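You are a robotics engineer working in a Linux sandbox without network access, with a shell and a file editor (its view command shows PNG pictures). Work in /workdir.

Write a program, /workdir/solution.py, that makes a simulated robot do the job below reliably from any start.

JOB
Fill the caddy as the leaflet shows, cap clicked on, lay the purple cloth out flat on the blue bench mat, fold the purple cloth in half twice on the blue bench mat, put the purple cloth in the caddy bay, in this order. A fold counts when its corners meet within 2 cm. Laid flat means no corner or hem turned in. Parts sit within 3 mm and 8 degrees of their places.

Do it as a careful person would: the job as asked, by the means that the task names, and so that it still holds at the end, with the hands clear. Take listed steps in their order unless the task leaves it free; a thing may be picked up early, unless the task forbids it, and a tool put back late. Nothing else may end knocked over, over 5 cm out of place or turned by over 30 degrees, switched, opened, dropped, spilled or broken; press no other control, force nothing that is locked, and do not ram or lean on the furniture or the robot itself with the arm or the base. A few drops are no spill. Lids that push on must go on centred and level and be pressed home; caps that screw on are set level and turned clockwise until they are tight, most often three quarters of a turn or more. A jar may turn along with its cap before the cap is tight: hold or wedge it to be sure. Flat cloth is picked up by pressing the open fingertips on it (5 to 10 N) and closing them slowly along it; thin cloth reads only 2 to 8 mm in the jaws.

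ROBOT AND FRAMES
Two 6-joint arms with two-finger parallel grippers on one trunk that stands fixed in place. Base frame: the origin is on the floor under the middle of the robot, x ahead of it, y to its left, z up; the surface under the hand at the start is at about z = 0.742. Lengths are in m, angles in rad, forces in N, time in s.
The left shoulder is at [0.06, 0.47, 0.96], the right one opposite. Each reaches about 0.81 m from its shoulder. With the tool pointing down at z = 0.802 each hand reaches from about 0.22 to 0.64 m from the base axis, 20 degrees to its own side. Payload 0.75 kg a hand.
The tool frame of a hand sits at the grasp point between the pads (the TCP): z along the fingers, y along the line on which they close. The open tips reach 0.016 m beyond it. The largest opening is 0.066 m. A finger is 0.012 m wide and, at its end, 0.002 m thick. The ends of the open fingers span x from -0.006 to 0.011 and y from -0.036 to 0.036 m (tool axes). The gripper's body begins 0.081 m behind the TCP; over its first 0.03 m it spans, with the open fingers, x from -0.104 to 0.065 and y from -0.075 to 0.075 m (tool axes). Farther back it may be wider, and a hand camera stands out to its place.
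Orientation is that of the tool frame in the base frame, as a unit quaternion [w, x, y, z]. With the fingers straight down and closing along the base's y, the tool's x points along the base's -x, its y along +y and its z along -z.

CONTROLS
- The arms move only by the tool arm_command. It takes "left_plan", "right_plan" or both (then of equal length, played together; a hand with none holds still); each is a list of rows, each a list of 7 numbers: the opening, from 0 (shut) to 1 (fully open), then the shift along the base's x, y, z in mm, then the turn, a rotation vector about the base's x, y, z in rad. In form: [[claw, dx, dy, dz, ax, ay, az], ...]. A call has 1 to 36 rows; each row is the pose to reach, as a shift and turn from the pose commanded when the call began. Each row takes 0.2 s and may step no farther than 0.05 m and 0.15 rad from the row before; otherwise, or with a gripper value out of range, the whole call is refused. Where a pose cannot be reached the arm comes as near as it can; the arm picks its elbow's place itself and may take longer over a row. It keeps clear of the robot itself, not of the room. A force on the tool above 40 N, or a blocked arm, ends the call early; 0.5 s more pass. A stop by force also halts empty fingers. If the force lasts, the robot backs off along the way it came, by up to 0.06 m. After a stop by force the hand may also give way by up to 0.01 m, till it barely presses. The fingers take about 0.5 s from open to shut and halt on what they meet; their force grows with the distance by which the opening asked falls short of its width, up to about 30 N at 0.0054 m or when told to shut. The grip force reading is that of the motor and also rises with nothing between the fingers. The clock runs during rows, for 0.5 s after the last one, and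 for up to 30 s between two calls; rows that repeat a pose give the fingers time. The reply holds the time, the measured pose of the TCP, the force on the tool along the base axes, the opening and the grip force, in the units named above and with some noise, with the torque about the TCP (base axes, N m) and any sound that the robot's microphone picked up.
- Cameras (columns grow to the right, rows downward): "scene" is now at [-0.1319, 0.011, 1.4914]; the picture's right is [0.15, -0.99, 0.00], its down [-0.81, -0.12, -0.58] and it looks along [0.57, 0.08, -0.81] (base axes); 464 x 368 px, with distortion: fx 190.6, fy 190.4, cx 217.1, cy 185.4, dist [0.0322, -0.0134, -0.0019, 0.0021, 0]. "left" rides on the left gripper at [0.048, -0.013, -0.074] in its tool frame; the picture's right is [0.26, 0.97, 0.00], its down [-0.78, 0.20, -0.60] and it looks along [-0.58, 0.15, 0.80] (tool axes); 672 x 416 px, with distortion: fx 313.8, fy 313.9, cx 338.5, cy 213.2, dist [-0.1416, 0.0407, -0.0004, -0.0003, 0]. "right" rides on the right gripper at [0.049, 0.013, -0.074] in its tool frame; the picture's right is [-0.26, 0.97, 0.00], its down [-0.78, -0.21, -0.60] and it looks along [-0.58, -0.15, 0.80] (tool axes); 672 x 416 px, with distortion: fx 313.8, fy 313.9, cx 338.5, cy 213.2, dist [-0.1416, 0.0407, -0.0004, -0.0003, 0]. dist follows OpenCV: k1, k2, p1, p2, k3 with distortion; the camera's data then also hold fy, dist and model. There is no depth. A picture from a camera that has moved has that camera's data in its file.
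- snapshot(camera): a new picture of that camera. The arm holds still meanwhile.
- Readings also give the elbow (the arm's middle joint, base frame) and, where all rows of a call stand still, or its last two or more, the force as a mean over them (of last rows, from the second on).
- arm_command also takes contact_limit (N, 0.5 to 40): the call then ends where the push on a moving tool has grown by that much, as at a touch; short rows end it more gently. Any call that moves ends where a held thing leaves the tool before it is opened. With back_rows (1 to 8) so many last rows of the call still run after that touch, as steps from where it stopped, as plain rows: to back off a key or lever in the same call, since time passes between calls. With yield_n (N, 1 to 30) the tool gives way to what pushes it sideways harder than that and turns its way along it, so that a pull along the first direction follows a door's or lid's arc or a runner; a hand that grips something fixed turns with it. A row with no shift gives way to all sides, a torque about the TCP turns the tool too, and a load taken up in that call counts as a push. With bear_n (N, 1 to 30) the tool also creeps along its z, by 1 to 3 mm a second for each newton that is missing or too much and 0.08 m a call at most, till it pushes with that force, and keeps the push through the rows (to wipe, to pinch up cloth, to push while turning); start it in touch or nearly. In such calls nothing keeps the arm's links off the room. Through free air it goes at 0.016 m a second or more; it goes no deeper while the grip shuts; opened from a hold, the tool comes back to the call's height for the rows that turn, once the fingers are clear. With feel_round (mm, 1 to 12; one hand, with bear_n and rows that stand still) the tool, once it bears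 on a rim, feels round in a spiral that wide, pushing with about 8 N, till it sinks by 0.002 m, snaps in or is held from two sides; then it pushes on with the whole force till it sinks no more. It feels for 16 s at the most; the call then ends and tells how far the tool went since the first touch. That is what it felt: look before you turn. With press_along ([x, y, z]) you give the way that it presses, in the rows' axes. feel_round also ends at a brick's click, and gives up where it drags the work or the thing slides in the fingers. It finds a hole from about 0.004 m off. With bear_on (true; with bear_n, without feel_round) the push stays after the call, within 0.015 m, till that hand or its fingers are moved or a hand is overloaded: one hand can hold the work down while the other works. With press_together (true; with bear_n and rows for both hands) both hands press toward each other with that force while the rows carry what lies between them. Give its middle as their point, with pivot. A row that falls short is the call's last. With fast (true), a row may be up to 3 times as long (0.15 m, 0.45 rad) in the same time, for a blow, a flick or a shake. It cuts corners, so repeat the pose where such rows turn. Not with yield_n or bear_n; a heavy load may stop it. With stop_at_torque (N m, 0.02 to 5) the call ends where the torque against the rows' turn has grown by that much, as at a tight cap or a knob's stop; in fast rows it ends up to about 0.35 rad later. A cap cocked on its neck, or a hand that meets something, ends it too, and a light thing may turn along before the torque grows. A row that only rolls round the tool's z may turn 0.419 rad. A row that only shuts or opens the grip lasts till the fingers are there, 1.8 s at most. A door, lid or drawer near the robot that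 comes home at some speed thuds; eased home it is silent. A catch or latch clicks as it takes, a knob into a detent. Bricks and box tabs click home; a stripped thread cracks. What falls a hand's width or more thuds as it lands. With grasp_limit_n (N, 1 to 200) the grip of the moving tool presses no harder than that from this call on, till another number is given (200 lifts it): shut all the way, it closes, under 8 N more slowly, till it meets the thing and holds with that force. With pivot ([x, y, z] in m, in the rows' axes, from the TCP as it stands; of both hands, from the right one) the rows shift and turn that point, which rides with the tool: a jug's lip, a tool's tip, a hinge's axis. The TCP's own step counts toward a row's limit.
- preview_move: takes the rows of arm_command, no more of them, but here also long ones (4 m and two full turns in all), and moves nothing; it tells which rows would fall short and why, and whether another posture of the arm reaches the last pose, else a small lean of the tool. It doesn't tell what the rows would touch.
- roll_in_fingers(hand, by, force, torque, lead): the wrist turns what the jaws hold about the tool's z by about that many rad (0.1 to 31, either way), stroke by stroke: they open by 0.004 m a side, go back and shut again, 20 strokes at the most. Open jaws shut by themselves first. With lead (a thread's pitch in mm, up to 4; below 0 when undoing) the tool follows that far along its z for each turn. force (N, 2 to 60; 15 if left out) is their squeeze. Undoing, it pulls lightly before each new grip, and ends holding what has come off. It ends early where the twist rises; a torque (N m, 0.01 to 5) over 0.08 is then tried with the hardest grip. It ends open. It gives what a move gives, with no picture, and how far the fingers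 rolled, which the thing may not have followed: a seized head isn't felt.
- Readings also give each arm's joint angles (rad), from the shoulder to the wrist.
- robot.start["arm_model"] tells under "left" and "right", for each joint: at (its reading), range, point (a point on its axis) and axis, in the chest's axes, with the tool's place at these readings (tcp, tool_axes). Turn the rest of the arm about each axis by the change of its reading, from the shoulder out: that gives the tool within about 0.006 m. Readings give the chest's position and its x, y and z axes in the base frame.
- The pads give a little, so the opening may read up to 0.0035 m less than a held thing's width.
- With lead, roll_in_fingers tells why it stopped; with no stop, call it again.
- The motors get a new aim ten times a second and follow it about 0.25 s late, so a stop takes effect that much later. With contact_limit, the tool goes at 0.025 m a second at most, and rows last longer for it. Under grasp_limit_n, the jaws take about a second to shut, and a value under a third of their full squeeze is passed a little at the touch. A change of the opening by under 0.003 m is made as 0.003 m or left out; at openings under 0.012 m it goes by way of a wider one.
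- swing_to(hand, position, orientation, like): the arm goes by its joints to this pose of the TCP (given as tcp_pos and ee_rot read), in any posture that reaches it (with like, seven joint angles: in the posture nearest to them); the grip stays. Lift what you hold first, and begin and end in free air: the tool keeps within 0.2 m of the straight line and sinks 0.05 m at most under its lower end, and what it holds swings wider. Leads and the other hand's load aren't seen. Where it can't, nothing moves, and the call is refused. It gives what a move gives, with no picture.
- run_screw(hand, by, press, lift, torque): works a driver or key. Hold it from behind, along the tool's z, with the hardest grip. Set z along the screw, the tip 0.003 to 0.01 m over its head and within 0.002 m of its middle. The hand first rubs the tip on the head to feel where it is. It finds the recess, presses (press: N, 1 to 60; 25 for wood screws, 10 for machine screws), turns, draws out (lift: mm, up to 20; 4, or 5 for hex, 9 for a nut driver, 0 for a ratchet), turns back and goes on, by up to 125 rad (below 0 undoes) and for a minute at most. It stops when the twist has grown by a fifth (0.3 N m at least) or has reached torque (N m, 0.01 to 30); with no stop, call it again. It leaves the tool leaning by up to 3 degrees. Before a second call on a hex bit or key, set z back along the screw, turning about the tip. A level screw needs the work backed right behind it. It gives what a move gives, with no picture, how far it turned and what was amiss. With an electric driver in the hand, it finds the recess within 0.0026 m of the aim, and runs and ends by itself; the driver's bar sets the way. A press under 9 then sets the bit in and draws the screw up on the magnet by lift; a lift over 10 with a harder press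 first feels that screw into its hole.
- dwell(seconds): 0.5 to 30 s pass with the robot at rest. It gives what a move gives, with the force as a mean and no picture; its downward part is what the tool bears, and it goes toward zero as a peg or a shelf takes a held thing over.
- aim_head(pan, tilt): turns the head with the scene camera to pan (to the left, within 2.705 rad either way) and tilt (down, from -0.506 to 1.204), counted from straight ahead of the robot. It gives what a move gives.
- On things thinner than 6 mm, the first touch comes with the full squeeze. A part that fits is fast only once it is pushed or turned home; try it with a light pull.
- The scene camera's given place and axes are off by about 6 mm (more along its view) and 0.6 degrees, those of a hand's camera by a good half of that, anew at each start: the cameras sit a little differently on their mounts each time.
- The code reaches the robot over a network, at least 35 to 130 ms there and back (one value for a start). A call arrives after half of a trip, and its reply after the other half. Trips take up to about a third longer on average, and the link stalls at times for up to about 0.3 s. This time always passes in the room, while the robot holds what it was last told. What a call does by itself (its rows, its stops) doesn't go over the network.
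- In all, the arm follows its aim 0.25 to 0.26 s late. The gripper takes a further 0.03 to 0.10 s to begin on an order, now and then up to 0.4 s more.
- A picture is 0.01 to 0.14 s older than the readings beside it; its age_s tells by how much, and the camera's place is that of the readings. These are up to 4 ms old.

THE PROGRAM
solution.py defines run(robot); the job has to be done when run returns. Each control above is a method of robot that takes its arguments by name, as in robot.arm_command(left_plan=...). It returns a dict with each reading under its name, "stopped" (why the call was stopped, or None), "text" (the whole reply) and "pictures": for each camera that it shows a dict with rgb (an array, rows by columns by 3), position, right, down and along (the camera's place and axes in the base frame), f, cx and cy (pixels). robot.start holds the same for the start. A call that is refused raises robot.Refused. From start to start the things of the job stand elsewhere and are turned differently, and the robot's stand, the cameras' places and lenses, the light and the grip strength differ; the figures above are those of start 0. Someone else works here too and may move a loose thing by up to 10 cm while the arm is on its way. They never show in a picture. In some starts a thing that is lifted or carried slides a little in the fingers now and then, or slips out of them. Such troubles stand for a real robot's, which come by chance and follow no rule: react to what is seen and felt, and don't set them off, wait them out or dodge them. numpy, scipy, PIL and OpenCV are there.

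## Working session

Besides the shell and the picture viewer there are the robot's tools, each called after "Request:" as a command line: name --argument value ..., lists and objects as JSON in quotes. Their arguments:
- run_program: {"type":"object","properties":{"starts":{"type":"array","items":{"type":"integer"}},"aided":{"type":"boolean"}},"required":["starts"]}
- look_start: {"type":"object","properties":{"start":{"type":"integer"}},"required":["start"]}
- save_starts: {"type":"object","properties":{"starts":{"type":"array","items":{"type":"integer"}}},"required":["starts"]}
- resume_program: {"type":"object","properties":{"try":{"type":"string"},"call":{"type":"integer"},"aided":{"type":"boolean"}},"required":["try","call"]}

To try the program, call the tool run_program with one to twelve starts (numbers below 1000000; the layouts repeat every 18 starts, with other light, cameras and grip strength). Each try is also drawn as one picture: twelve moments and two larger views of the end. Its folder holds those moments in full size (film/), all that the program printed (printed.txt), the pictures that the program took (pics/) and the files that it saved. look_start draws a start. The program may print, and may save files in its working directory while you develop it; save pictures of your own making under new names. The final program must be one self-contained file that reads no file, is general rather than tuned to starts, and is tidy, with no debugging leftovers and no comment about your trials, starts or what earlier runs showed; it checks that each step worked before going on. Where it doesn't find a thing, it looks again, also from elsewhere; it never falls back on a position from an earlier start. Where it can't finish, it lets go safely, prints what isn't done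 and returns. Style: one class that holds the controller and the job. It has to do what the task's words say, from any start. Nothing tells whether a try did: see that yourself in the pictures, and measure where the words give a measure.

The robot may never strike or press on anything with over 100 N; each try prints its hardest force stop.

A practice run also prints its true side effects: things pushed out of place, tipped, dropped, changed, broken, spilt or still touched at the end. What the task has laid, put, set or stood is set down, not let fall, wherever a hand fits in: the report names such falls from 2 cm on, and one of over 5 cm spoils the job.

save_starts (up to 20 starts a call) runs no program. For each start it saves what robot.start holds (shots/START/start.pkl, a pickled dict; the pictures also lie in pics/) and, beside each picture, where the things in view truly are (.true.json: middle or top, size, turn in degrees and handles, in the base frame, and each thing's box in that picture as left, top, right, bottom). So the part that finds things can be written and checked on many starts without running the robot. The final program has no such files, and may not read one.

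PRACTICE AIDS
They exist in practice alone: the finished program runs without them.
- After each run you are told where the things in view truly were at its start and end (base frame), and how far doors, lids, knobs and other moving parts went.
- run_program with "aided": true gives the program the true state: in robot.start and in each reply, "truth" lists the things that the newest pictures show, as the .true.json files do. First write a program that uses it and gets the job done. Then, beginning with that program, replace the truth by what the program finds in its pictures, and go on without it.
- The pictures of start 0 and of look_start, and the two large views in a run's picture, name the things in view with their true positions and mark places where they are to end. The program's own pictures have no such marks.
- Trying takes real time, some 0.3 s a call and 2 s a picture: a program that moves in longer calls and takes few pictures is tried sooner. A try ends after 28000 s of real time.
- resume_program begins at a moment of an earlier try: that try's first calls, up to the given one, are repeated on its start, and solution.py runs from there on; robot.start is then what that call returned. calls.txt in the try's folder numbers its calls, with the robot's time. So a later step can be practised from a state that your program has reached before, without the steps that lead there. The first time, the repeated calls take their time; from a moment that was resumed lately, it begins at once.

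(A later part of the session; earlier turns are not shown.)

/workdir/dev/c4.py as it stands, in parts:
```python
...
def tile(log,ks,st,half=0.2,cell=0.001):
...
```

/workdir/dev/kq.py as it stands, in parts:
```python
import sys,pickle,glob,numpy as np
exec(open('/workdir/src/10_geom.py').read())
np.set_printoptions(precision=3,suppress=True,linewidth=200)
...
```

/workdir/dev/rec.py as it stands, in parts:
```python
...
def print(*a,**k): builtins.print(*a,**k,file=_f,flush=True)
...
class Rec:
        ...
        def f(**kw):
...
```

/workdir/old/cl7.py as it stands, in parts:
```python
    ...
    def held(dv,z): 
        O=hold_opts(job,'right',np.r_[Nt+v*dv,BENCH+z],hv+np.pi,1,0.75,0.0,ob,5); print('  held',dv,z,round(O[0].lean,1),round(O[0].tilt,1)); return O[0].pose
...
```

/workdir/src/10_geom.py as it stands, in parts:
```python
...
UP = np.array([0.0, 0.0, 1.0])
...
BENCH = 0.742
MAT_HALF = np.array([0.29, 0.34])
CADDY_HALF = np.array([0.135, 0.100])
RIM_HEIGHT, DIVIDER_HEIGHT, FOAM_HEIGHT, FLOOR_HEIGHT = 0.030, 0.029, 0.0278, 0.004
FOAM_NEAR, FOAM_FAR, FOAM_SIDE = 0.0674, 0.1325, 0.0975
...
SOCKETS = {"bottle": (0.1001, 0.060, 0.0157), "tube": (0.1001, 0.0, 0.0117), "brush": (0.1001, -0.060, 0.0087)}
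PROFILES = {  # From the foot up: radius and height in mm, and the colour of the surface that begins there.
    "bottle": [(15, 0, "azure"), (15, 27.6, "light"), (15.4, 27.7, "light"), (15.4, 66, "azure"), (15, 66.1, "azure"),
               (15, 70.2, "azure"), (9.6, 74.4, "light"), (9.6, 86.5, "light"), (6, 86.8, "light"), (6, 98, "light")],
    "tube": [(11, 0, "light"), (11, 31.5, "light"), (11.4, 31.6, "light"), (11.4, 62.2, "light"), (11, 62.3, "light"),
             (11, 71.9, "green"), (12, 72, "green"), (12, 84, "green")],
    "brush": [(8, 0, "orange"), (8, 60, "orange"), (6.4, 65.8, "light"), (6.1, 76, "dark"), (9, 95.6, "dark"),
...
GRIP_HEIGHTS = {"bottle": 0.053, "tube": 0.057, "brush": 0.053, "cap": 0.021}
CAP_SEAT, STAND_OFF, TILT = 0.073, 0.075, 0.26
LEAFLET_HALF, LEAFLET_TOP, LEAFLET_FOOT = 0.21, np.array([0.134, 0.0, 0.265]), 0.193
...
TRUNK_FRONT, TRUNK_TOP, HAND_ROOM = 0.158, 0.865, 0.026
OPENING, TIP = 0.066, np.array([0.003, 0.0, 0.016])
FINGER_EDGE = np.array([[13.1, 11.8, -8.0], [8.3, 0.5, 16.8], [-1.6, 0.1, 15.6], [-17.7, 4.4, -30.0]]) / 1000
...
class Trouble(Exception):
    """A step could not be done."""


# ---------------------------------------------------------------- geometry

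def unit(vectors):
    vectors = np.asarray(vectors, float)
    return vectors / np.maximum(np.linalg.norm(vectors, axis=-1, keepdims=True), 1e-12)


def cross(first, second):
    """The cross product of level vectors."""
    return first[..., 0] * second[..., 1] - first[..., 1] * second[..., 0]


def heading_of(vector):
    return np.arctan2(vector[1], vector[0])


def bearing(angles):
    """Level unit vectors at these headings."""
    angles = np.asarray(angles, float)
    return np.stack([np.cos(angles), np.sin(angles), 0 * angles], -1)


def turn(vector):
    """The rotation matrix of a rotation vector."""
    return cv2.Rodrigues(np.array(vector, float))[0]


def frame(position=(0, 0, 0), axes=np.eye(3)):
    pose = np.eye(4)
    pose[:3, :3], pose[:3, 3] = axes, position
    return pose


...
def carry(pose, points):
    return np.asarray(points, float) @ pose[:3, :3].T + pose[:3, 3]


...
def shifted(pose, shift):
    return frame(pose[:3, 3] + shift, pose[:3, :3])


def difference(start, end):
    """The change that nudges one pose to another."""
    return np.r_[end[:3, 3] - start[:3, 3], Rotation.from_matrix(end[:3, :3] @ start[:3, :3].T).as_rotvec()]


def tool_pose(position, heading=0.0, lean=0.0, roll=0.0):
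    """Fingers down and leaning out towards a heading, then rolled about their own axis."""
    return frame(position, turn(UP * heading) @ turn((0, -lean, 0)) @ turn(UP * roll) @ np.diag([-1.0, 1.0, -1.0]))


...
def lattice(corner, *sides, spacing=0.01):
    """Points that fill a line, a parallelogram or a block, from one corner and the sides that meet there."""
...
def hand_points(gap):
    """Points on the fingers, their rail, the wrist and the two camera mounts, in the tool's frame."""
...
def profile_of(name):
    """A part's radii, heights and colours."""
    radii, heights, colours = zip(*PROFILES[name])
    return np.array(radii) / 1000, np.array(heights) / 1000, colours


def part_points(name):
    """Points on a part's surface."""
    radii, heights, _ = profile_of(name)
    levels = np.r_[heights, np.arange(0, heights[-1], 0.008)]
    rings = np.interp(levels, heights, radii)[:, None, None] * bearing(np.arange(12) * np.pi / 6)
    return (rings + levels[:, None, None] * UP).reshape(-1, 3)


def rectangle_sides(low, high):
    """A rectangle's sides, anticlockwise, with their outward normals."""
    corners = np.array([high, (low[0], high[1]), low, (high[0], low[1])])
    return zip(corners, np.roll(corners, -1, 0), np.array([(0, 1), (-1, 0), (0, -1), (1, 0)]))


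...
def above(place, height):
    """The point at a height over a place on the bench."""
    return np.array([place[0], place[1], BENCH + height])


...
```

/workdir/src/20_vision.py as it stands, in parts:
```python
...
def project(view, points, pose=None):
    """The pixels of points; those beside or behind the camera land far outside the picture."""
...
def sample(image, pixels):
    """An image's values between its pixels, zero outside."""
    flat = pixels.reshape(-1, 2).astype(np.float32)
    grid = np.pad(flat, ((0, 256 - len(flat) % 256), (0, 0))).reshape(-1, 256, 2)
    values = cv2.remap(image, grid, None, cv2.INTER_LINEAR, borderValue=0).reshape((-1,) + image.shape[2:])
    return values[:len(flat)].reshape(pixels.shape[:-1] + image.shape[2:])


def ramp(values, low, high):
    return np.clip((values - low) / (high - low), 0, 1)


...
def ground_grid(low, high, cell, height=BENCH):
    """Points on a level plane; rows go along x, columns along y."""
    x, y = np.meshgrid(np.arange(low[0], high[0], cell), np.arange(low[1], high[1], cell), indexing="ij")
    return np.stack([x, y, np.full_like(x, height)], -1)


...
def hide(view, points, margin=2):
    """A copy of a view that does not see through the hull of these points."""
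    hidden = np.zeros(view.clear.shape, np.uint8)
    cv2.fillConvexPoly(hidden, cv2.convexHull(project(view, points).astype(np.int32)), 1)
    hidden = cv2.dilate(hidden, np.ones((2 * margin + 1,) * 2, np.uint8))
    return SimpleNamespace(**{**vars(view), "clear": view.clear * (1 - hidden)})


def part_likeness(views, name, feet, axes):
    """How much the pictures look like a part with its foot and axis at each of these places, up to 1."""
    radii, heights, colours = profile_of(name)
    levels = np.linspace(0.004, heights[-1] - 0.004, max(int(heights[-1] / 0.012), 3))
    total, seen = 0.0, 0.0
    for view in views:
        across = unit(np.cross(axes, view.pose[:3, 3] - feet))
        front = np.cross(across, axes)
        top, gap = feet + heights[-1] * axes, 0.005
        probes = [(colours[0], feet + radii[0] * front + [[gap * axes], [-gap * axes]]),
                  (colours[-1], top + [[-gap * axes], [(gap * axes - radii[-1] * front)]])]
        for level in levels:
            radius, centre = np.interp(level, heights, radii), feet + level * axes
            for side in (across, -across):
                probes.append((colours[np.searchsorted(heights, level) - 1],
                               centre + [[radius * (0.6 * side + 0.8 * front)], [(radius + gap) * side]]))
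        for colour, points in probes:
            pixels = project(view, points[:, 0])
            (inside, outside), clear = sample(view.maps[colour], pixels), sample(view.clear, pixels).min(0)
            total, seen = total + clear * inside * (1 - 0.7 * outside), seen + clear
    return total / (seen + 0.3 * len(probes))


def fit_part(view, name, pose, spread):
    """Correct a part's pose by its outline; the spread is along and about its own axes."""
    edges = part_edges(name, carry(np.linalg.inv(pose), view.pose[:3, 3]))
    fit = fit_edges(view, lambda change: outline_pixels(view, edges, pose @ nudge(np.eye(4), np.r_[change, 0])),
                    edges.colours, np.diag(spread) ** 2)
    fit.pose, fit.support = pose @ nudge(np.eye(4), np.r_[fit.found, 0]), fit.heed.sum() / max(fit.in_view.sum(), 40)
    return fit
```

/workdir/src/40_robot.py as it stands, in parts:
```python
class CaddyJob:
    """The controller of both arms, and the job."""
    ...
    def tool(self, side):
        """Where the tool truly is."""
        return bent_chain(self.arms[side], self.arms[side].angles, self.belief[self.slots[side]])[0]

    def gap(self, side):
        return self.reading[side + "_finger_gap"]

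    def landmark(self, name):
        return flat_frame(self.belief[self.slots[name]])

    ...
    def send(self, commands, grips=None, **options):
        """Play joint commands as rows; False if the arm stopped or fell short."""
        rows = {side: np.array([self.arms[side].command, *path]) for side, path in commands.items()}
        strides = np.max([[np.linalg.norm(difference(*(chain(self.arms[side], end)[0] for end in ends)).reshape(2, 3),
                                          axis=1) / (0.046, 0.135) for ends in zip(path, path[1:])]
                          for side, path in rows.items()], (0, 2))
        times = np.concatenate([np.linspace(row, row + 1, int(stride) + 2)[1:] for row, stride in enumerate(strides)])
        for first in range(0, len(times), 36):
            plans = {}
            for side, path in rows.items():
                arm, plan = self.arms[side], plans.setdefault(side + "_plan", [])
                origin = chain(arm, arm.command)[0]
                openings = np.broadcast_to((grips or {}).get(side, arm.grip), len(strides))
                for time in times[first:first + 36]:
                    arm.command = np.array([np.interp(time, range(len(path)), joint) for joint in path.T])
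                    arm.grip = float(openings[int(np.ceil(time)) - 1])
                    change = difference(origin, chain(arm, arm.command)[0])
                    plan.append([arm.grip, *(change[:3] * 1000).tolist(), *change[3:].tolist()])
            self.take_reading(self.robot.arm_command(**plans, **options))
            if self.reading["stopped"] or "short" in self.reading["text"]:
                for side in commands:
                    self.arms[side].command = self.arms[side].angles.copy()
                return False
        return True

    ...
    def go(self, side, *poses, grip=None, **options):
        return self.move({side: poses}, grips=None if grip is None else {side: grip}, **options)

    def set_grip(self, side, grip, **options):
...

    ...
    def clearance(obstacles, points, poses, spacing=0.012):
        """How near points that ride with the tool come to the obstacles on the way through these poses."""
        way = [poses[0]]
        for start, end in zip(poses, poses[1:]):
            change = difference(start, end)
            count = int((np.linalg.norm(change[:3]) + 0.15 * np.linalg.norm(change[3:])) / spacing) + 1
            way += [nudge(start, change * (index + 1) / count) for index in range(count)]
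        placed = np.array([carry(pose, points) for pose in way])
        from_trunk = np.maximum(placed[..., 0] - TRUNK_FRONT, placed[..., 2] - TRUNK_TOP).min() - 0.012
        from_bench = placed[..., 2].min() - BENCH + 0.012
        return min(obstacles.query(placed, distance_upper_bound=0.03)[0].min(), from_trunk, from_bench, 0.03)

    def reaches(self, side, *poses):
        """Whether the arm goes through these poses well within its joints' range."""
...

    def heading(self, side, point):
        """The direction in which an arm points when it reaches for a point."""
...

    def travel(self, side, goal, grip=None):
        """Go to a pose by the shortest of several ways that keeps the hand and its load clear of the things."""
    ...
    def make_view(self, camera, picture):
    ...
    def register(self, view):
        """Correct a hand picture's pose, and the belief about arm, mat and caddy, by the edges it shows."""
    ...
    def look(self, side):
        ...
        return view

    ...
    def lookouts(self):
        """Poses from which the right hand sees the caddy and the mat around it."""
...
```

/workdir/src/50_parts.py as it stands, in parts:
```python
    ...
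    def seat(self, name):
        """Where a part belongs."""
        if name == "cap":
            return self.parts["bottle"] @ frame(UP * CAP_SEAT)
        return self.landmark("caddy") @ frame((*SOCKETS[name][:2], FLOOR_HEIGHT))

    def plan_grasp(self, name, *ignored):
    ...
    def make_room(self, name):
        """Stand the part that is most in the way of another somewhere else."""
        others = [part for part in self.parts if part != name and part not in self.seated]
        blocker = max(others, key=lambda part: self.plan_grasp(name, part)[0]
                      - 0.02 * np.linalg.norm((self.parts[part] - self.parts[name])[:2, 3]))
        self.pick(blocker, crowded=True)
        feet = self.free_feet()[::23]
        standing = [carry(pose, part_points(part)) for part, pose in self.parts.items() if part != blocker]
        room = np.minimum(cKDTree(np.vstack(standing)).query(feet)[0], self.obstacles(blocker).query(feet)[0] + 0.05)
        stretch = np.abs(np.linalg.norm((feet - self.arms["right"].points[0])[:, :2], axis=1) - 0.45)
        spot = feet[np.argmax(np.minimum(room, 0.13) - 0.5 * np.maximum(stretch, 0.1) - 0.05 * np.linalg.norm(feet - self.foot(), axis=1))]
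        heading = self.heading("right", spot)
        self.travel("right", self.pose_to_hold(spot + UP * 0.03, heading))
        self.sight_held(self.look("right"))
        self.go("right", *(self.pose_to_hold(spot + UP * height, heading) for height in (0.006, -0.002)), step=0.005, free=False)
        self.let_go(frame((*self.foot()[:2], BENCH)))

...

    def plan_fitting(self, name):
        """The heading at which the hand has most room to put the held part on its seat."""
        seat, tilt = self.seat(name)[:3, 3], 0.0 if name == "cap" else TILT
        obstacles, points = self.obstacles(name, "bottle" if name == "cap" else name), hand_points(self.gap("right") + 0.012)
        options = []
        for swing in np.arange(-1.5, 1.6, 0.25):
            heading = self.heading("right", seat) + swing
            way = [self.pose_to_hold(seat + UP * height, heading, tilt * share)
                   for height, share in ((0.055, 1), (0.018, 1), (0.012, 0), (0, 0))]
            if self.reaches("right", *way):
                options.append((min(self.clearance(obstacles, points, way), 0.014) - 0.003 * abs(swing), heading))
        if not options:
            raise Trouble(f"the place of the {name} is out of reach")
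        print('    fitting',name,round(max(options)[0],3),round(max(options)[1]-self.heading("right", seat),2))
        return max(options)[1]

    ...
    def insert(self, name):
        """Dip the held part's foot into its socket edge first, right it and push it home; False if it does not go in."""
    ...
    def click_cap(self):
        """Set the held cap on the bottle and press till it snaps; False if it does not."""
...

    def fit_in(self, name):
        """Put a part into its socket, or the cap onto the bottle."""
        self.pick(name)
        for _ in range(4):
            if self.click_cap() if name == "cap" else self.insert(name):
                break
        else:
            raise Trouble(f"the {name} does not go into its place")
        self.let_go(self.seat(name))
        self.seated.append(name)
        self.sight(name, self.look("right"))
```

View /workdir/pics/a.png

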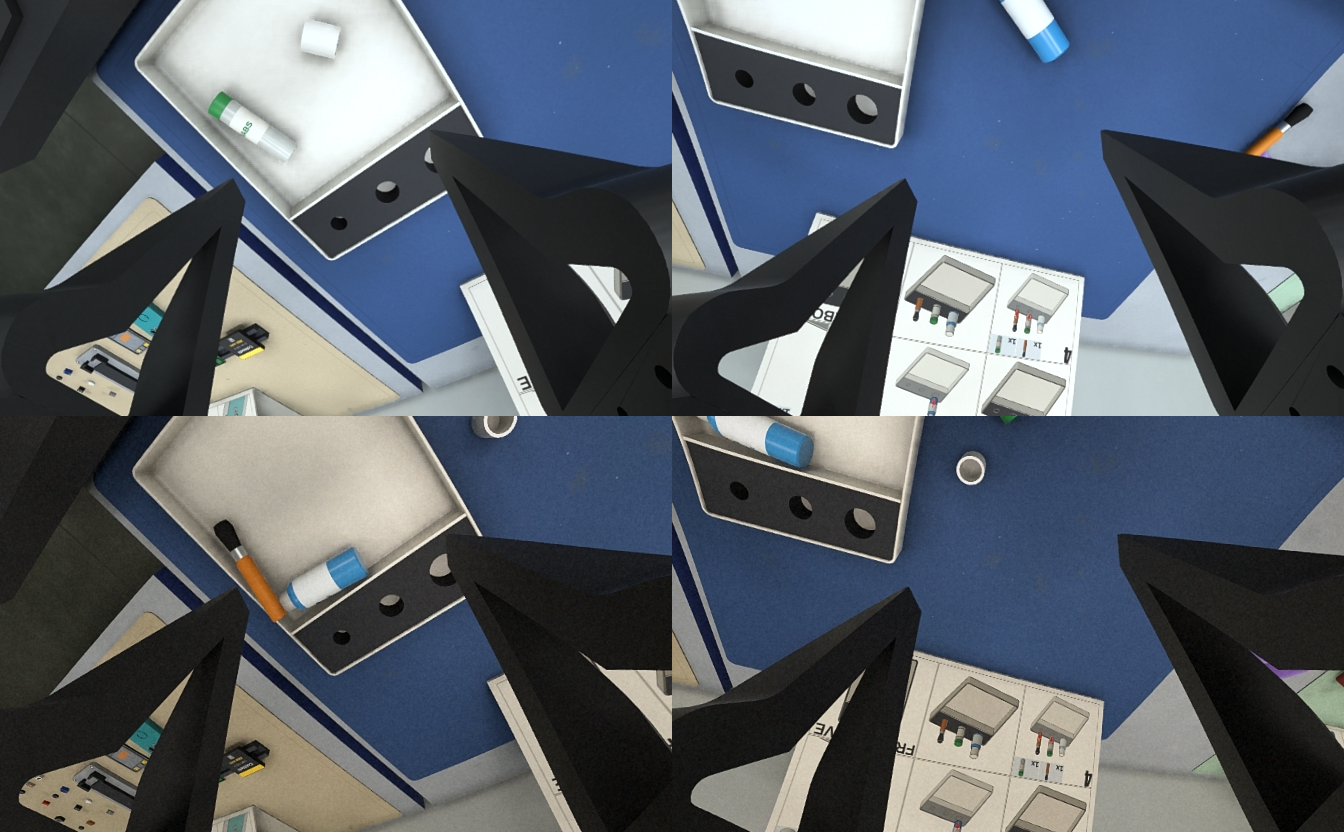

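```bash
cd /workdir; cat > /tmp/new_parts.py <<'E'

    # ------------------------------------------------------------ finding the caddy's parts

    def free_feet(self):
        """The places on the mat where a part can stand."""
        feet = carry(self.landmark("mat"), lattice((*-MAT_HALF, 0), (2 * MAT_HALF[0], 0, 0), (0, 2 * MAT_HALF[1], 0), spacing=0.003))
        return feet[(outside(self.landmark("caddy"), CADDY_HALF, feet[:, :2]) > 0.005) & self.clear_of_leaflet(feet)]

    def clear_of_leaflet(self, points):
        return outside(self.leaflet @ frame((LEAFLET_FOOT / 2, 0, 0)), (LEAFLET_FOOT / 2, LEAFLET_HALF), points[:, :2]) > 0

    def floor(self, points):
        """The points of the bench, the bay's floor or the foam that lie under these."""
        local = carry(np.linalg.inv(self.landmark("caddy")), points)
        heights = np.all(np.abs(local[..., :2]) < CADDY_HALF, -1) * np.where(local[..., 0] > FOAM_NEAR, FOAM_HEIGHT, FLOOR_HEIGHT)
        return points + UP * (heights - local[..., 2])[..., None]

    def likely_places(self, views, name, anywhere):
        """Feet and axes at which the pictures show a part's colour: standing on the mat, or fallen anywhere too."""
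        radii, heights, _ = profile_of(name)
        colour, level = MARKS[name]

        def marked(points):
            pixels = [project(view, points) for view in views]
            shown = sum(sample(view.maps[colour] * view.clear, at) for view, at in zip(views, pixels))
            return shown > 0.3 + 0.3 * sum(sample(view.clear, at) for view, at in zip(views, pixels))
        feet = self.free_feet()
        if anywhere:
            feet = self.floor(ground_grid((TRUNK_FRONT, -0.75), (0.85, 0.25), 0.004).reshape(-1, 3))
            feet = feet[self.clear_of_leaflet(feet)]
        standing = feet[marked(feet + UP * level)]
        places = [(standing, np.tile(UP, (len(standing), 1)))]
        if anywhere:
            places.append(([self.seat(name)[:3, 3]], [UP]))
            for slope in (0,) if name == "cap" else (0, -0.22, 0.22):
                marks = feet + UP * (radii[0] + slope * (level - heights[-1] * (slope < 0)))
                marks = marks[marked(marks) & ((outside(self.landmark("caddy"), CADDY_HALF, marks[:, :2]) < 0.1) | (slope == 0))]
                for axis in unit(bearing(np.arange(0, np.pi, 0.26) if name == "cap" else np.arange(0, 2 * np.pi, 0.13)) + UP * slope):
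                    places.append((marks - level * axis, np.tile(axis, (len(marks), 1))))
        return [np.vstack(column) for column in zip(*places)]

    def find_parts(self, views, names, anywhere=False):
        """Note where the pictures show these parts; returns the names of those found."""
        found = []
        for name in [name for name in self.parts if name not in names] + [name for name in PROFILES if name in names]:
            if name in names:
                feet, axes = self.likely_places(views, name, anywhere)
                scores = part_likeness(views, name, feet, axes)
                print('    find',name,len(feet),scores.max(initial=0).round(2),*((feet[scores.argmax()],axes[scores.argmax()]) if len(feet) else ()))
                if scores.max(initial=0) < 0.5:
                    continue
                foot, axis = feet[scores.argmax()], axes[scores.argmax()]
                self.parts[name] = frame(foot, turn(UP * heading_of(axis)) @ turn((0, np.arccos(axis[2]), 0)))
                found.append(name)
            views = [hide(view, carry(self.parts[name], part_points(name))) for view in views]
        return found

    def search(self, name):
        """Look over the bench again for a part, and for the others that are not in their places yet."""
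        views, loose = [], [part for part in PROFILES if part not in self.seated]
        self.parts.pop(name, None)
        shoulder = self.arms["right"].points[0]
        around = [tool_pose(above(shoulder + reach * bearing(heading), 0.24), heading, lean)
                  for reach, lean, way in ((0.3, 0.0, 1), (0.52, 0.3, -1)) for heading in (-0.3, 0.3, 0.8, 1.25)[::way]]
        for poses in (self.lookouts(), around):
            for pose in poses:
                if self.clearance(self.obstacles(arm="left"), hand_points(OPENING), [pose]) > 0.02:
                    self.travel("right", pose, grip=1.0)
                    views.append(self.look("right"))
            if name in self.find_parts(views, loose, anywhere=True):
                return
        raise Trouble(f"the {name} is not to be seen")

    def sight(self, name, view):
        """Correct a part's place by a near picture; False if it is not where it was."""
        pose = self.parts[name]
        lying = abs(pose[2, 2]) < 0.7
        fit = fit_part(view, name, pose, (0.0015, 0.006, 0.006, 0.15, 0.04) if lying else (0.005, 0.005, 0.001, 0.004, 0.004))
        likeness = part_likeness([view], name, fit.pose[None, :3, 3], fit.pose[None, :3, 2])[0]
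        print('    sight',name,(fit.found*1000).round(1),round(fit.support,2),round(likeness,2))
        if fit.support < 0.15 or likeness < 0.38:
            return False
        found = self.tool(view.camera) @ np.linalg.inv(view.tool) @ fit.pose
        self.parts[name] = found if lying else frame(found[:3, 3], pose[:3, :3])
        if name == "cap" and not lying and shows_hollow(view, fit.pose) != (pose[2, 2] < 0):
            self.parts[name] = self.parts[name] @ frame(UP * profile_of(name)[1][-1], turn((0, np.pi, 0)))
        return True

    # ------------------------------------------------------------ taking and setting down parts

    def seat(self, name):
        """Where a part belongs."""
        if name == "cap":
            return self.parts["bottle"] @ frame(UP * CAP_SEAT)
        return self.landmark("caddy") @ frame((*SOCKETS[name][:2], FLOOR_HEIGHT))

    def off_floor(self, pose):
        """A tool's pose, raised as far as it takes to keep the fingertips out of the floor."""
        tips = carry(pose, FINGER_EDGE[1:3] * (1, 0, 1))
        return shifted(pose, UP * max((self.floor(tips) - tips)[:, 2].max(), 0))

    def free_spot(self, name):
        """A place on the mat, handy for the right arm, with nothing near it."""
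        feet = self.free_feet()[::23]
        others = [carry(pose, part_points(part)) for part, pose in self.parts.items() if part != name]
        room = self.obstacles(name).query(feet)[0] + 0.03
        room = np.minimum(room, cKDTree(np.vstack(others)).query(feet)[0]) if others else room
        room = np.minimum(room, 0.06 - outside(self.landmark("mat"), MAT_HALF, feet[:, :2]))
        stretch = np.abs(np.linalg.norm((feet - self.arms["right"].points[0])[:, :2], axis=1) - 0.45)
        return feet[np.argmax(np.minimum(room, 0.16) - 0.7 * np.maximum(stretch, 0.05))]

    def plan_setting(self, name, in_hand, spot, obstacles):
        """How awkward it is to set a held part down at a spot, upright if it can be, and the tool's pose for that."""
        radii, heights, _ = profile_of(name)
        points, natural, options = hand_points(2 * radii[0] + 0.016), self.heading("right", spot), [(9.0, 0, None)]
        ways = [(0.0, swing) for swing in np.arange(-3, 3.1, 0.3)] + list(product((-np.pi / 2, np.pi / 2), repeat=2))
        for tilt, swing in ways:
            foot = spot + (UP * radii[0] + np.sign(tilt) * heights[-1] / 2 * bearing(natural + swing)) * (tilt != 0)
            pose = self.off_floor(pose_to_hold(in_hand, foot, natural + swing, tilt))
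            effort = np.arccos(-pose[2, 2]) + 0.05 * abs(swing) + 2 * (tilt != 0)
            way = [shifted(pose, UP * 0.04), pose, pose @ frame(-UP * STAND_OFF)]
            if effort < min(options)[0] and pose[2, 2] < -0.45 and self.reaches("right", *way) and self.clearance(obstacles, points, way) > 0.006:
                options.append((effort, len(options), pose))
        return min(options)[::2]

    def grasps(self, name):
        """The tool's poses that might take a part, each with how awkward it is."""
        pose, natural = self.parts[name], self.heading("right", self.parts[name][:3, 3])
        point = carry(pose, UP * GRIP_HEIGHTS[name])
        if pose[2, 2] > 0.7:
            return [(abs(lean - 0.15) + 0.5 * abs(swing), tool_pose(point, natural + swing, lean))
                    for swing in np.arange(-2.4, 2.5, 0.15) for lean in np.arange(-0.3, 0.8, 0.15)]
        if pose[2, 2] < -0.7:
            stances = product([point], natural + np.arange(-1.6, 1.7, 0.4), (-0.75, -0.6, 0.6, 0.75))
        else:
            points = [point] if name == "cap" else [point, point - 0.02 * pose[:3, 2]]
            stances = product(points, heading_of(pose[:3, 2]) + np.array([0, np.pi]), np.arange(-0.8, 0.85, 0.1))
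        poses = [self.off_floor(tool_pose(*stance)) for stance in stances]
        spot, obstacles = self.free_spot(name), self.obstacles(name)
        return [(self.plan_setting(name, np.linalg.inv(grasp) @ pose, spot, obstacles)[0], grasp)
                for grasp in poses if self.reaches("right", grasp)]

    def plan_grasp(self, name, *ignored):
        """The handiest grasp of a part: the room that it leaves the hand, and its pose."""
        obstacles, points = self.obstacles(name, *ignored), hand_points(opening_for(name))
        best = (-2.0, -1.0, None)
        for effort, grasp in sorted(self.grasps(name), key=lambda option: option[0]):
            if best[0] > 0.014 - 0.003 * effort:
                break
            way = [grasp @ frame(-UP * STAND_OFF), grasp, shifted(grasp, UP * 0.045)]
            room = self.clearance(obstacles, points, way) if self.reaches("right", *way) else -1.0
            if min(room, 0.014) - 0.003 * effort > best[0]:
                best = min(room, 0.014) - 0.003 * effort, room, grasp
                chosen = round(effort,2), grasp[:3,2].round(2)
        print('    grasp',name,round(best[1],3),*(chosen if best[2] is not None else ()))
        return best[1:]

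    def pick(self, name, crowded=False):
        """Take a part and lift it off the mat, if need be after moving another out of the way."""
        opening = opening_for(name) / OPENING
        for _ in range(10):
            if name not in self.parts:
                self.search(name)
            if self.in_place(name):
                return
            room, grasp = self.plan_grasp(name)
            others = [part for part in self.parts if part != name and part not in self.seated]
            if room < 0.008 and not crowded and self.plan_grasp(name, *others)[0] > room + 0.004:
                self.pick(max(others, key=lambda part: self.plan_grasp(name, part)[0]
                              - 0.02 * np.linalg.norm((self.parts[part] - self.parts[name])[:2, 3])), crowded=True)
                self.set_aside()
                continue
            if room < 0.002:
                raise Trouble(f"no room to grasp the {name}")
            planned = self.parts[name]
            self.travel("right", grasp @ frame(-UP * STAND_OFF), grip=opening)
            view = self.look("right")
            if not self.sight(name, view):
                if not self.find_parts([view], [name]):
                    self.search(name)
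                continue
            change = np.abs(difference(planned, self.parts[name]))
            if change[:3].max() > 0.012 or change[3:].max() > 0.3:
                continue
            grip = np.linalg.inv(planned) @ grasp
            grasp = self.off_floor(self.parts[name] @ grip)
            self.go("right", grasp @ frame(-UP * STAND_OFF * 0.7), grasp, step=0.015, free=False)
            if self.sight(name, self.look("right")):
                grasp = self.off_floor(self.parts[name] @ grip)
                print('    miss',(difference(self.tool("right"),grasp)*1000).round(1))
                if np.linalg.norm((grasp - self.tool("right"))[:3, 3]) > 0.0025:
                    self.go("right", grasp, free=False)
                self.set_grip("right", 0.0)
                if self.gap("right") > 0.009:
                    self.held = name, np.linalg.inv(self.tool("right")) @ self.parts[name]
                    self.go("right", shifted(self.tool("right"), UP * 0.045), step=0.015)
                    return
                self.set_grip("right", opening)
            self.go("right", self.tool("right") @ frame(-UP * STAND_OFF), step=0.02)
        raise Trouble(f"could not take the {name}")

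    def in_place(self, name):
        """Whether a part that was last seen stands in its socket."""
        return name != "cap" and np.abs((self.parts[name] - self.seat(name))[:3, 2:] / (0.14, 0.004)).max() < 1

    def sight_held(self, view):
        """Find how the held part sits in the fingers; it may have slid along itself or swung between the pads."""
        name, in_hand = self.held
        across = in_hand[1, :3]
        in_hand = in_hand @ frame(axes=turn(UP * np.arctan2(-across[0], across[1])))
        for swings in ((0,), (0, -0.15, 0.15, -0.3, 0.3, -0.5, 0.5)):
            fits = [fit_part(view, name, view.tool @ frame(axes=turn((0, swing, 0))) @ in_hand @ frame(UP * slide),
                             (0.003, 0.001, 0.003, 0.015, 0.04))
                    for swing in swings for slide in (0, 0.007, -0.007, -0.014, -0.021, -0.028)]
            fit = max(fits, key=lambda other: other.heed.sum() * (1.3 if other is fits[0] else 1))
            if fit.support > 0.22:
                break
        print('    held',name,((np.linalg.inv(view.tool @ in_hand)@fit.pose)[:3,3]*1000).round(1),round(fit.support,2),fit.in_view.sum(),[int(f.heed.sum()) for f in fits[:6]],len(fits))
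        self.held = name, np.linalg.inv(view.tool) @ fit.pose

    def set_aside(self):
        """Set the held part down at a free spot, upright if the grasp allows it."""
        name = self.held[0]
        spot, obstacles = self.free_spot(name), self.obstacles(name)
        pose = self.plan_setting(name, self.held[1], spot, obstacles)[1]
        if pose is None:
            raise Trouble(f"no place to set the {name} down")
        self.travel("right", shifted(pose, UP * 0.035))
        self.sight_held(self.look("right"))
        better = self.plan_setting(name, self.held[1], spot, obstacles)[1]
        pose = better if better is not None and np.abs(difference(pose, better)).max() < 0.5 else pose
        self.go("right", shifted(pose, UP * 0.006), shifted(pose, -UP * 0.002), step=0.006, free=False)
        left = self.tool("right") @ self.held[1]
        self.let_go(frame(self.floor(left[:3, 3])) if left[2, 2] > 0.7 else shifted(
            left @ frame(axes=turn(UP * np.arctan2(-left[2, 1], -left[2, 0]))), UP * (BENCH + profile_of(name)[0][0] - left[2, 3])))

    def let_go(self, pose):
        """Leave the held part at a pose and draw the hand back."""
        self.parts[self.held[0]], self.held = pose, None
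        self.set_grip("right", (self.gap("right") + 0.016) / OPENING)
        self.go("right", self.tool("right") @ frame(-UP * STAND_OFF), step=0.02)

    # ------------------------------------------------------------ filling the caddy

    def hold(self, foot, heading, tilt=0.0):
        return pose_to_hold(self.held[1], foot, heading, tilt)

E
python3 - <<'E'
s=open('/workdir/src/50_parts.py').read()
tail=s[s.index('    def plan_fitting'):].replace('self.pose_to_hold(','self.hold(')
tail=tail[:tail.index('    def fit_in(')]+'''    def fit_in(self, name):
        """Put a part into its socket, or the cap onto the bottle, and see that it is there."""
        for _ in range(9):
            try:
                self.pick(name)
                if self.held and self.parts[name][2, 2] < 0.7:
                    self.set_aside()
                    continue
                if self.held:
                    if not any(self.click_cap() if name == "cap" else self.insert(name) for _ in range(3)):
                        self.set_aside()
                        continue
                    self.let_go(self.seat(name))
                    if not self.sight(name, self.look("right")):
                        del self.parts[name]
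                        continue
            except Slipped:
                print('    SLIPPED')
                self.go("right", shifted(self.tool("right"), UP * 0.05))
                continue
            self.seated.append(name)
            return
        raise Trouble(f"the {name} does not go into its place")
'''
open('/workdir/src/50_parts.py','w').write(open('/tmp/new_parts.py').read()+tail)
p='/workdir/src/10_geom.py'; s=open(p).read()
s=s.replace('CAP_SEAT, STAND_OFF','MARKS = {"bottle": ("azure", 0.014), "tube": ("green", 0.078), "brush": ("orange", 0.03), "cap": ("light", 0.014)}\nCAP_SEAT, STAND_OFF',1)
s=s.replace('''    """A step could not be done."""
''','''    """A step could not be done."""


class Slipped(Trouble):
    """The held part has left the fingers."""
''')
s=s.replace('''def rectangle_sides''','''def opening_for(name):
    """How far the fingers open to go over a part."""
    return 2 * profile_of(name)[0][0] + 0.024


def pose_to_hold(in_hand, foot, heading, tilt=0.0):
    """The tool's pose, at a heading, that holds a part with its foot at a point, upright or tilted back."""
    up = in_hand[:3, 2]
    across = unit(np.array([0, 1, 0]) - up[1] * up)
    squared = frame(in_hand[:3, 3], np.c_[np.cross(across, up), across, up])
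    return frame(foot, turn(UP * heading) @ turn((0, -tilt, 0))) @ np.linalg.inv(squared)


def rectangle_sides''')
open(p,'w').write(s)
p='/workdir/src/40_robot.py'; s=open(p).read()
s=s.replace('''            if self.reading["stopped"] or "short" in self.reading["text"]:
                for side in commands:
                    self.arms[side].command = self.arms[side].angles.copy()
                return False
''','''            halted = self.reading["stopped"] or "short" in self.reading["text"]
            for side in commands if halted else ():
                self.arms[side].command = self.arms[side].angles.copy()
            if self.held and self.gap("right") < 0.008:
                del self.parts[self.held[0]]
                self.held = None
                raise Slipped("a part slipped out of the fingers")
            if halted:
                return False
''')
s=s.replace("from_bench = placed[..., 2].min() - BENCH + 0.012","from_bench = (placed[..., 2] + 0.012 * (points[:, 2] > -0.03)).min() - BENCH")
open(p,'w').write(s)
p='/workdir/src/20_vision.py'; s=open(p).read()
s=s.replace('''            total, seen = total + clear * inside * (1 - 0.7 * outside), seen + clear
''','''            if name == "cap":
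                outside = outside * ramp(np.abs(np.diff(np.log(sample(view.rgb[..., 1], pixels) + 8), axis=0))[0], 0.16, 0.05)
            total, seen = total + clear * inside * (1 - 0.7 * outside), seen + clear
''')
s+='''

def shows_hollow(view, pose):
    """Whether the upper end of a standing cap is its open one, darker within than at its rim."""
    radii, heights, _ = profile_of("cap")
    top, around = max(carry(pose, heights[:, None] * UP), key=lambda end: end[2]), bearing(np.arange(24) * np.pi / 12)
    within, rim = (np.median(sample(view.rgb[..., 1], project(view, top + radius * around))) for radius in (0.006, radii[0] - 0.001))
    print('    hollow',round(within/rim,2))
    return within < 0.88 * rim
'''
open(p,'w').write(s)
E
cat > dev/fp.py <<'E'
import sys,pickle,glob,time
exec(''.join(open(f).read() for f in sorted(glob.glob('/workdir/src/*.py')))); np.set_printoptions(precision=3,suppress=True,linewidth=200)
def load(run,ks):
    log=pickle.load(open(f'/workdir/runs/{run}/log.pkl','rb')); S=[k for k,x in enumerate(log) if x[0]=='snapshot' and 'right' in x[2]['pictures']]; views=[]
    for k in ([S[i] for i in ks] if ks[0]<0 else ks):
        job=CaddyJob.__new__(CaddyJob); job.__dict__.update(pickle.loads(log[k][2]['state']))
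        job.reading=next(x[2] for x in log[k::-1] if 'left_tcp_pos' in x[2])
        p=dict(log[k][2]['pictures']['right']); p['rgb']=cv2.imdecode(np.frombuffer(p['rgb'],np.uint8),1)[...,::-1]
        v=job.make_view('right',p); job.register(v); views.append(v)
    return job,views
if __name__=='__main__':
  for run in sys.argv[1:]:
    job,views=load(run,range(-5,0)); job.parts={'bottle':job.seat('bottle')}; t=time.time()
    job.find_parts(views,list(PROFILES),True); print(time.time()-t)
    for n,P in list(job.parts.items()):
        print(n,'centre',carry(P,UP*profile_of(n)[1][-1]/2)); t=time.time()
        if n=='cap': job.sight(n,views[4])
        job.plan_grasp(n); print(round(time.time()-t,1))
E
python3 dev/fp.py 091_start117 091_start120
```

```text
    find bottle 6143 0.67 [ 0.323 -0.107  0.757] [-0.631 -0.776  0.   ]
    find tube 7624 0.5 [ 0.194 -0.436  0.757] [0.925 0.38  0.   ]
    find brush 1400 0.31 [ 0.565 -0.706  0.75 ] [-0.37   0.929  0.   ]
    find cap 224151 0.88 [ 0.374 -0.429  0.758] [0.868 0.497 0.   ]
13.494520664215088
bottle centre [ 0.292 -0.145  0.757]
    grasp bottle 0.013 2.18 [ 0.06  0.08 -1.  ]
0.9
tube centre [ 0.233 -0.42   0.757]
    grasp tube 0.002 0.9 [-0.6  -0.24 -0.76]
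1.0
cap centre [ 0.386 -0.422  0.758]
    sight cap [ -0.1  -0.3  -7.1 114.2   0.6] 0.25 0.63
    grasp cap 0.006 2.18 [-0.09 -0.04 -1.  ]
1.0
    find bottle 9558 0.57 [ 0.381 -0.288  0.761] [ 0.095 -0.972  0.215]
    find tube 7430 0.48 [ 0.255 -0.174  0.753] [0.599 0.771 0.215]
    find brush 17908 0.71 [ 0.375 -0.378  0.777] [-0.965  0.147 -0.215]
    find cap 214086 0.84 [ 0.628 -0.734  0.754] [0.966 0.257 0.   ]
16.71432638168335
bottle centre [ 0.385 -0.336  0.772]
    grasp bottle 0.003 0.71 [-0.06  0.64 -0.76]
6.2
brush centre [ 0.325 -0.371  0.765]
    grasp brush 0.005 2.1 [ 0.2  -0.03 -0.98]
2.3
cap centre [ 0.642 -0.73   0.754]
    sight cap [0. 0. 0. 0. 0.] 0.0 0.0
    grasp cap 0.012 2.48 [ 0.38  0.1  -0.92]
0.5<string>:1096: RuntimeWarning: invalid value encountered in arccos
```

```bash
cd /workdir; python3 - <<'E'
p='/workdir/src/20_vision.py'; s=open(p).read()
s=s.replace('''            if name == "cap":
                outside = outside * ramp(np.abs(np.diff(np.log(sample(view.rgb[..., 1], pixels) + 8), axis=0))[0], 0.16, 0.05)
''','''            if colour == "light":
                outside = outside * ramp(np.abs(np.diff(np.log(sample(view.rgb[..., 1], pixels) + 8), axis=0))[0], 0.16, 0.05)
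''')
s=s.replace('''def fit_part(view, name, pose, spread):
    """Correct a part's pose by its outline; the spread is along and about its own axes."""
''','''def fit_part(view, name, pose, spread=None):
    """Correct a part's pose by its outline; the spread is along and about its own axes."""
    spread = spread or ((0.005, 0.005, 0.001, 0.004, 0.004) if abs(pose[2, 2]) > 0.7 else (0.0015, 0.006, 0.006, 0.1, 0.04))
''')
s=s.replace('''    return total / (seen + 0.3 * len(probes))
''','''    return total / (seen + 0.3 * len(probes))


def best_pose(views, name, feet, axes):
    """Of the places that look most like a part, the one whose outline the pictures show best; and how well."""
    scores, best = part_likeness(views, name, feet, axes), (0.0, None)
    middles = feet + axes * profile_of(name)[1][-1] / 2
    for _ in range(25):
        if scores.max(initial=0) < max(0.4, 1.1 * best[0]):
            break
        index = scores.argmax()
        pose = frame(feet[index], turn(UP * heading_of(axes[index])) @ turn((0, np.arccos(axes[index, 2]), 0)))
        fits = [fit_part(view, name, pose, (0.002, 0.002, 0.002, 0.04, 0.03)) for view in views]
        support = sum(fit.heed.sum() for fit in fits) / (sum(fit.in_view.sum() for fit in fits) + 20)
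        if DEBUG: print('      ',name,middles[index],axes[index],round(scores[index],2),round(support,2))
        best = max(best, (scores[index] * min(support / 0.6, 1), pose), key=lambda option: option[0])
        scores[(np.linalg.norm(middles - middles[index], axis=1) < 0.015) & (axes @ axes[index] > 0.9)] = 0
    return best
DEBUG=0
''')
open(p,'w').write(s)
p='/workdir/src/50_parts.py'; s=open(p).read()
a=s.index("                feet, axes = self.likely_places"); b=s.index("                found.append(name)")
s=s[:a]+'''                score, pose = best_pose(views, name, *self.likely_places(views, name, anywhere))
                print('    find',name,round(score,2),*((pose[:3,3],pose[:3,2]) if score else ()))
                if score < 0.3:
                    continue
                self.parts[name] = pose
'''+s[b:]
s=s.replace("fit_part(view, name, pose, (0.0015, 0.006, 0.006, 0.15, 0.04) if lying else (0.005, 0.005, 0.001, 0.004, 0.004))","fit_part(view, name, pose)")
s=s.replace('''            pixels = [project(view, points) for view in views]
            shown = sum(sample(view.maps[colour] * view.clear, at) for view, at in zip(views, pixels))
            return shown > 0.3 + 0.3 * sum(sample(view.clear, at) for view, at in zip(views, pixels))
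''','''            shown, seen = 0.0, 0.0
            for view in views:
                pixels, apart = project(view, points), 1.0
                if name == "cap":
                    around = sample(view.rgb[..., 1], project(view, points[:, None] + 0.021 * bearing(np.arange(8) * np.pi / 4)))
                    apart = np.mean(around < 0.96 * sample(view.rgb[..., 1], pixels)[:, None], 1) > 0.7
                shown, seen = shown + apart * sample(view.maps[colour] * view.clear, pixels), seen + sample(view.clear, pixels)
            return shown > 0.3 + 0.2 * seen
''')
s=s.replace("np.arccos(-pose[2, 2]) + 0.05","np.arccos(min(-pose[2, 2], 1)) + 0.05")
open(p,'w').write(s)
E
sed -i "s/^if __name__=='__main__':/if __name__=='__main__':\n  DEBUG=1/" dev/fp.py; python3 dev/fp.py 091_start117 091_start120 | awk '/^       /{if(c[$1]++<4)print;next}{if(/find cap/)delete c; print}' | cut -c1-90
```

```text
       bottle [ 0.292 -0.145  0.757] [-0.631 -0.776  0.   ] 0.67 0.49
    find bottle 0.55 [ 0.323 -0.107  0.757] [-0.631 -0.776  0.   ]
       tube [ 0.232 -0.419  0.766] [0.944 0.251 0.215] 0.7 0.2
       tube [ 0.303 -0.393  0.766] [-0.911 -0.352  0.215] 0.68 0.19
       tube [ 0.305 -0.42   0.757] [-0.961  0.278  0.   ] 0.68 0.1
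       tube [ 0.301 -0.403  0.766] [-0.965  0.147  0.215] 0.65 0.17
    find tube 0.34 [ 0.339 -0.39   0.757] [-0.933 -0.36   0.   ]
    find brush 0.0
       cap [ 0.374 -0.426  0.758] [-1.     0.022  0.   ] 0.83 0.27
       cap [ 0.374 -0.426  0.758] [1. 0. 0.] 0.82 0.21
       cap [ 0.386 -0.43   0.758] [0.868 0.497 0.   ] 0.81 0.1
       cap [ 0.606 -0.29   0.754] [1. 0. 0.] 0.78 0.13
    find cap 0.37 [ 0.388 -0.426  0.758] [-1.     0.022  0.   ]
19.279609441757202
bottle centre [ 0.292 -0.145  0.757]
    grasp bottle 0.013 2.08 [-0. -0. -1.]
0.9
tube centre [ 0.3   -0.405  0.757]
    grasp tube 0.003 2.18 [-0.09 -0.04 -1.  ]
0.8
cap centre [ 0.374 -0.426  0.758]
    sight cap [-0.3  0.8 -7.3 62.   2. ] 0.19 0.67
    grasp cap 0.004 2.28 [ 0.2  -0.02 -0.98]
0.7
       bottle [ 0.376 -0.337  0.761] [-0.162 -0.987  0.   ] 0.72 0.32
       bottle [ 0.387 -0.26   0.772] [0.137 0.967 0.215] 0.7 0.11
       bottle [ 0.382 -0.327  0.772] [ 0.22  -0.951 -0.215] 0.63 0.11
       bottle [ 0.387 -0.257  0.772] [ 0.261  0.941 -0.215] 0.61 0.11
    find bottle 0.39 [ 0.384 -0.288  0.761] [-0.162 -0.987  0.   ]
       tube [ 0.848 -0.181  0.753] [-0.933 -0.36   0.   ] 0.58 0.12
       tube [ 0.28  -0.143  0.753] [0.711 0.703 0.   ] 0.58 0.08
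       tube [ 0.846 -0.199  0.753] [-1.     0.022  0.   ] 0.55 0.14
       tube [ 0.36  -0.343  0.766] [-0.158 -0.964 -0.215] 0.5 0.06
    find tube 0.12 [ 0.888 -0.2    0.753] [-1.     0.022  0.   ]
       brush [ 0.325 -0.371  0.765] [-0.965  0.147 -0.215] 0.72 0.39
       brush [ 0.367 -0.374  0.765] [0.977 0.    0.215] 0.61 0.15
       brush [ 0.326 -0.372  0.765] [-0.938  0.271  0.215] 0.58 0.21
       brush [ 0.371 -0.378  0.765] [ 0.962 -0.168 -0.215] 0.55 0.08
    find brush 0.47 [ 0.375 -0.378  0.777] [-0.965  0.147 -0.215]
       cap [ 0.398 -0.378  0.76 ] [0. 0. 1.] 0.86 0.12
       cap [ 0.642 -0.73   0.754] [0.966 0.257 0.   ] 0.84 0.15
       cap [ 0.354 -0.134  0.754] [-0.857  0.516  0.   ] 0.84 0.12
       cap [ 0.646 -0.726  0.754] [-0.247  0.969  0.   ] 0.84 0.2
    find cap 0.8 [ 0.354 -0.134  0.742] [0. 0. 1.]
22.82313895225525
bottle centre [ 0.376 -0.337  0.761]
    grasp bottle 0.002 0.9 [ 0.1   0.64 -0.76]
3.8
brush centre [ 0.325 -0.371  0.765]
    grasp brush 0.005 2.1 [ 0.2  -0.03 -0.98]
2.0
cap centre [ 0.354 -0.134  0.756]
    sight cap [-0.7 -0.6  0.  -0.  -0.1] 0.77 0.76
    hollow 0.49
    grasp cap 0.002 2.9 [ 0.31 -0.6  -0.73]
1.2<string>:1118: RuntimeWarning: invalid value encountered in arccos
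```

```bash
cd /workdir; cat > dev/fp2.py <<'E'
exec(open('/workdir/dev/fp.py').read().split("if __name__")[0])
job,views=load('091_start117',range(-5,0)); job.parts={'bottle':job.seat('bottle')}
for n,c in (('cap',(0.284,-0.299)),('tube',(0.304,-0.397))):
    f,a=job.likely_places(views,n,True); m=f+a*profile_of(n)[1][-1]/2; k=np.linalg.norm(m[:,:2]-c,axis=1)<0.008
    print(n,len(f),k.sum()); 
    if k.any():
        DEBUG=1; sc,P=best_pose(views,n,f[k],a[k]); print(sc)
        for v in views:
            fit=fit_part(v,n,P); print('   ',round(fit.support,2),fit.in_view.sum(),part_likeness([v],n,fit.pose[None,:3,3],fit.pose[None,:3,2]).round(2))
out=[]
for c in ((0.284,-0.299,0.758),(0.304,-0.397,0.757)):
    out.append(np.hstack([cv2.resize(cv2.getRectSubPix(v.rgb[...,::-1].astype(np.uint8).copy(),(130,130),tuple(np.clip(project(v,c),0,(671,415)).tolist())),None,fx=2,fy=2) for v in views]))
cv2.imwrite('/workdir/pics/a.png',np.vstack(out))
E
python3 dev/fp2.py | awk '/^       /{if(c[$1]++<3)print;next}{print}'
```

```text
cap 22094 196
       cap [ 0.286 -0.302  0.758] [-0.487  0.873  0.   ] 0.72 0.16
       cap [ 0.29  -0.302  0.758] [-0.857  0.516  0.   ] 0.69 0.15
       cap [ 0.286 -0.306  0.758] [-1.     0.022  0.   ] 0.68 0.12
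0.23840067380175936
    0.24 54 [0.51]
    0.0 0 [0.]
    0.32 53 [0.35]
    0.0 0 [0.]
    0.0 0 [0.]
tube 9460 176
       tube [ 0.303 -0.393  0.766] [-0.911 -0.352  0.215] 0.68 0.19
       tube [ 0.301 -0.403  0.766] [-0.965  0.147  0.215] 0.65 0.17
       tube [ 0.304 -0.394  0.766] [-0.949 -0.231 -0.215] 0.64 0.22
0.2389081836448927
    0.21 159 [0.44]
    0.0 0 [0.]
    0.3 169 [0.55]
    0.0 0 [0.]
    0.0 0 [0.]
```

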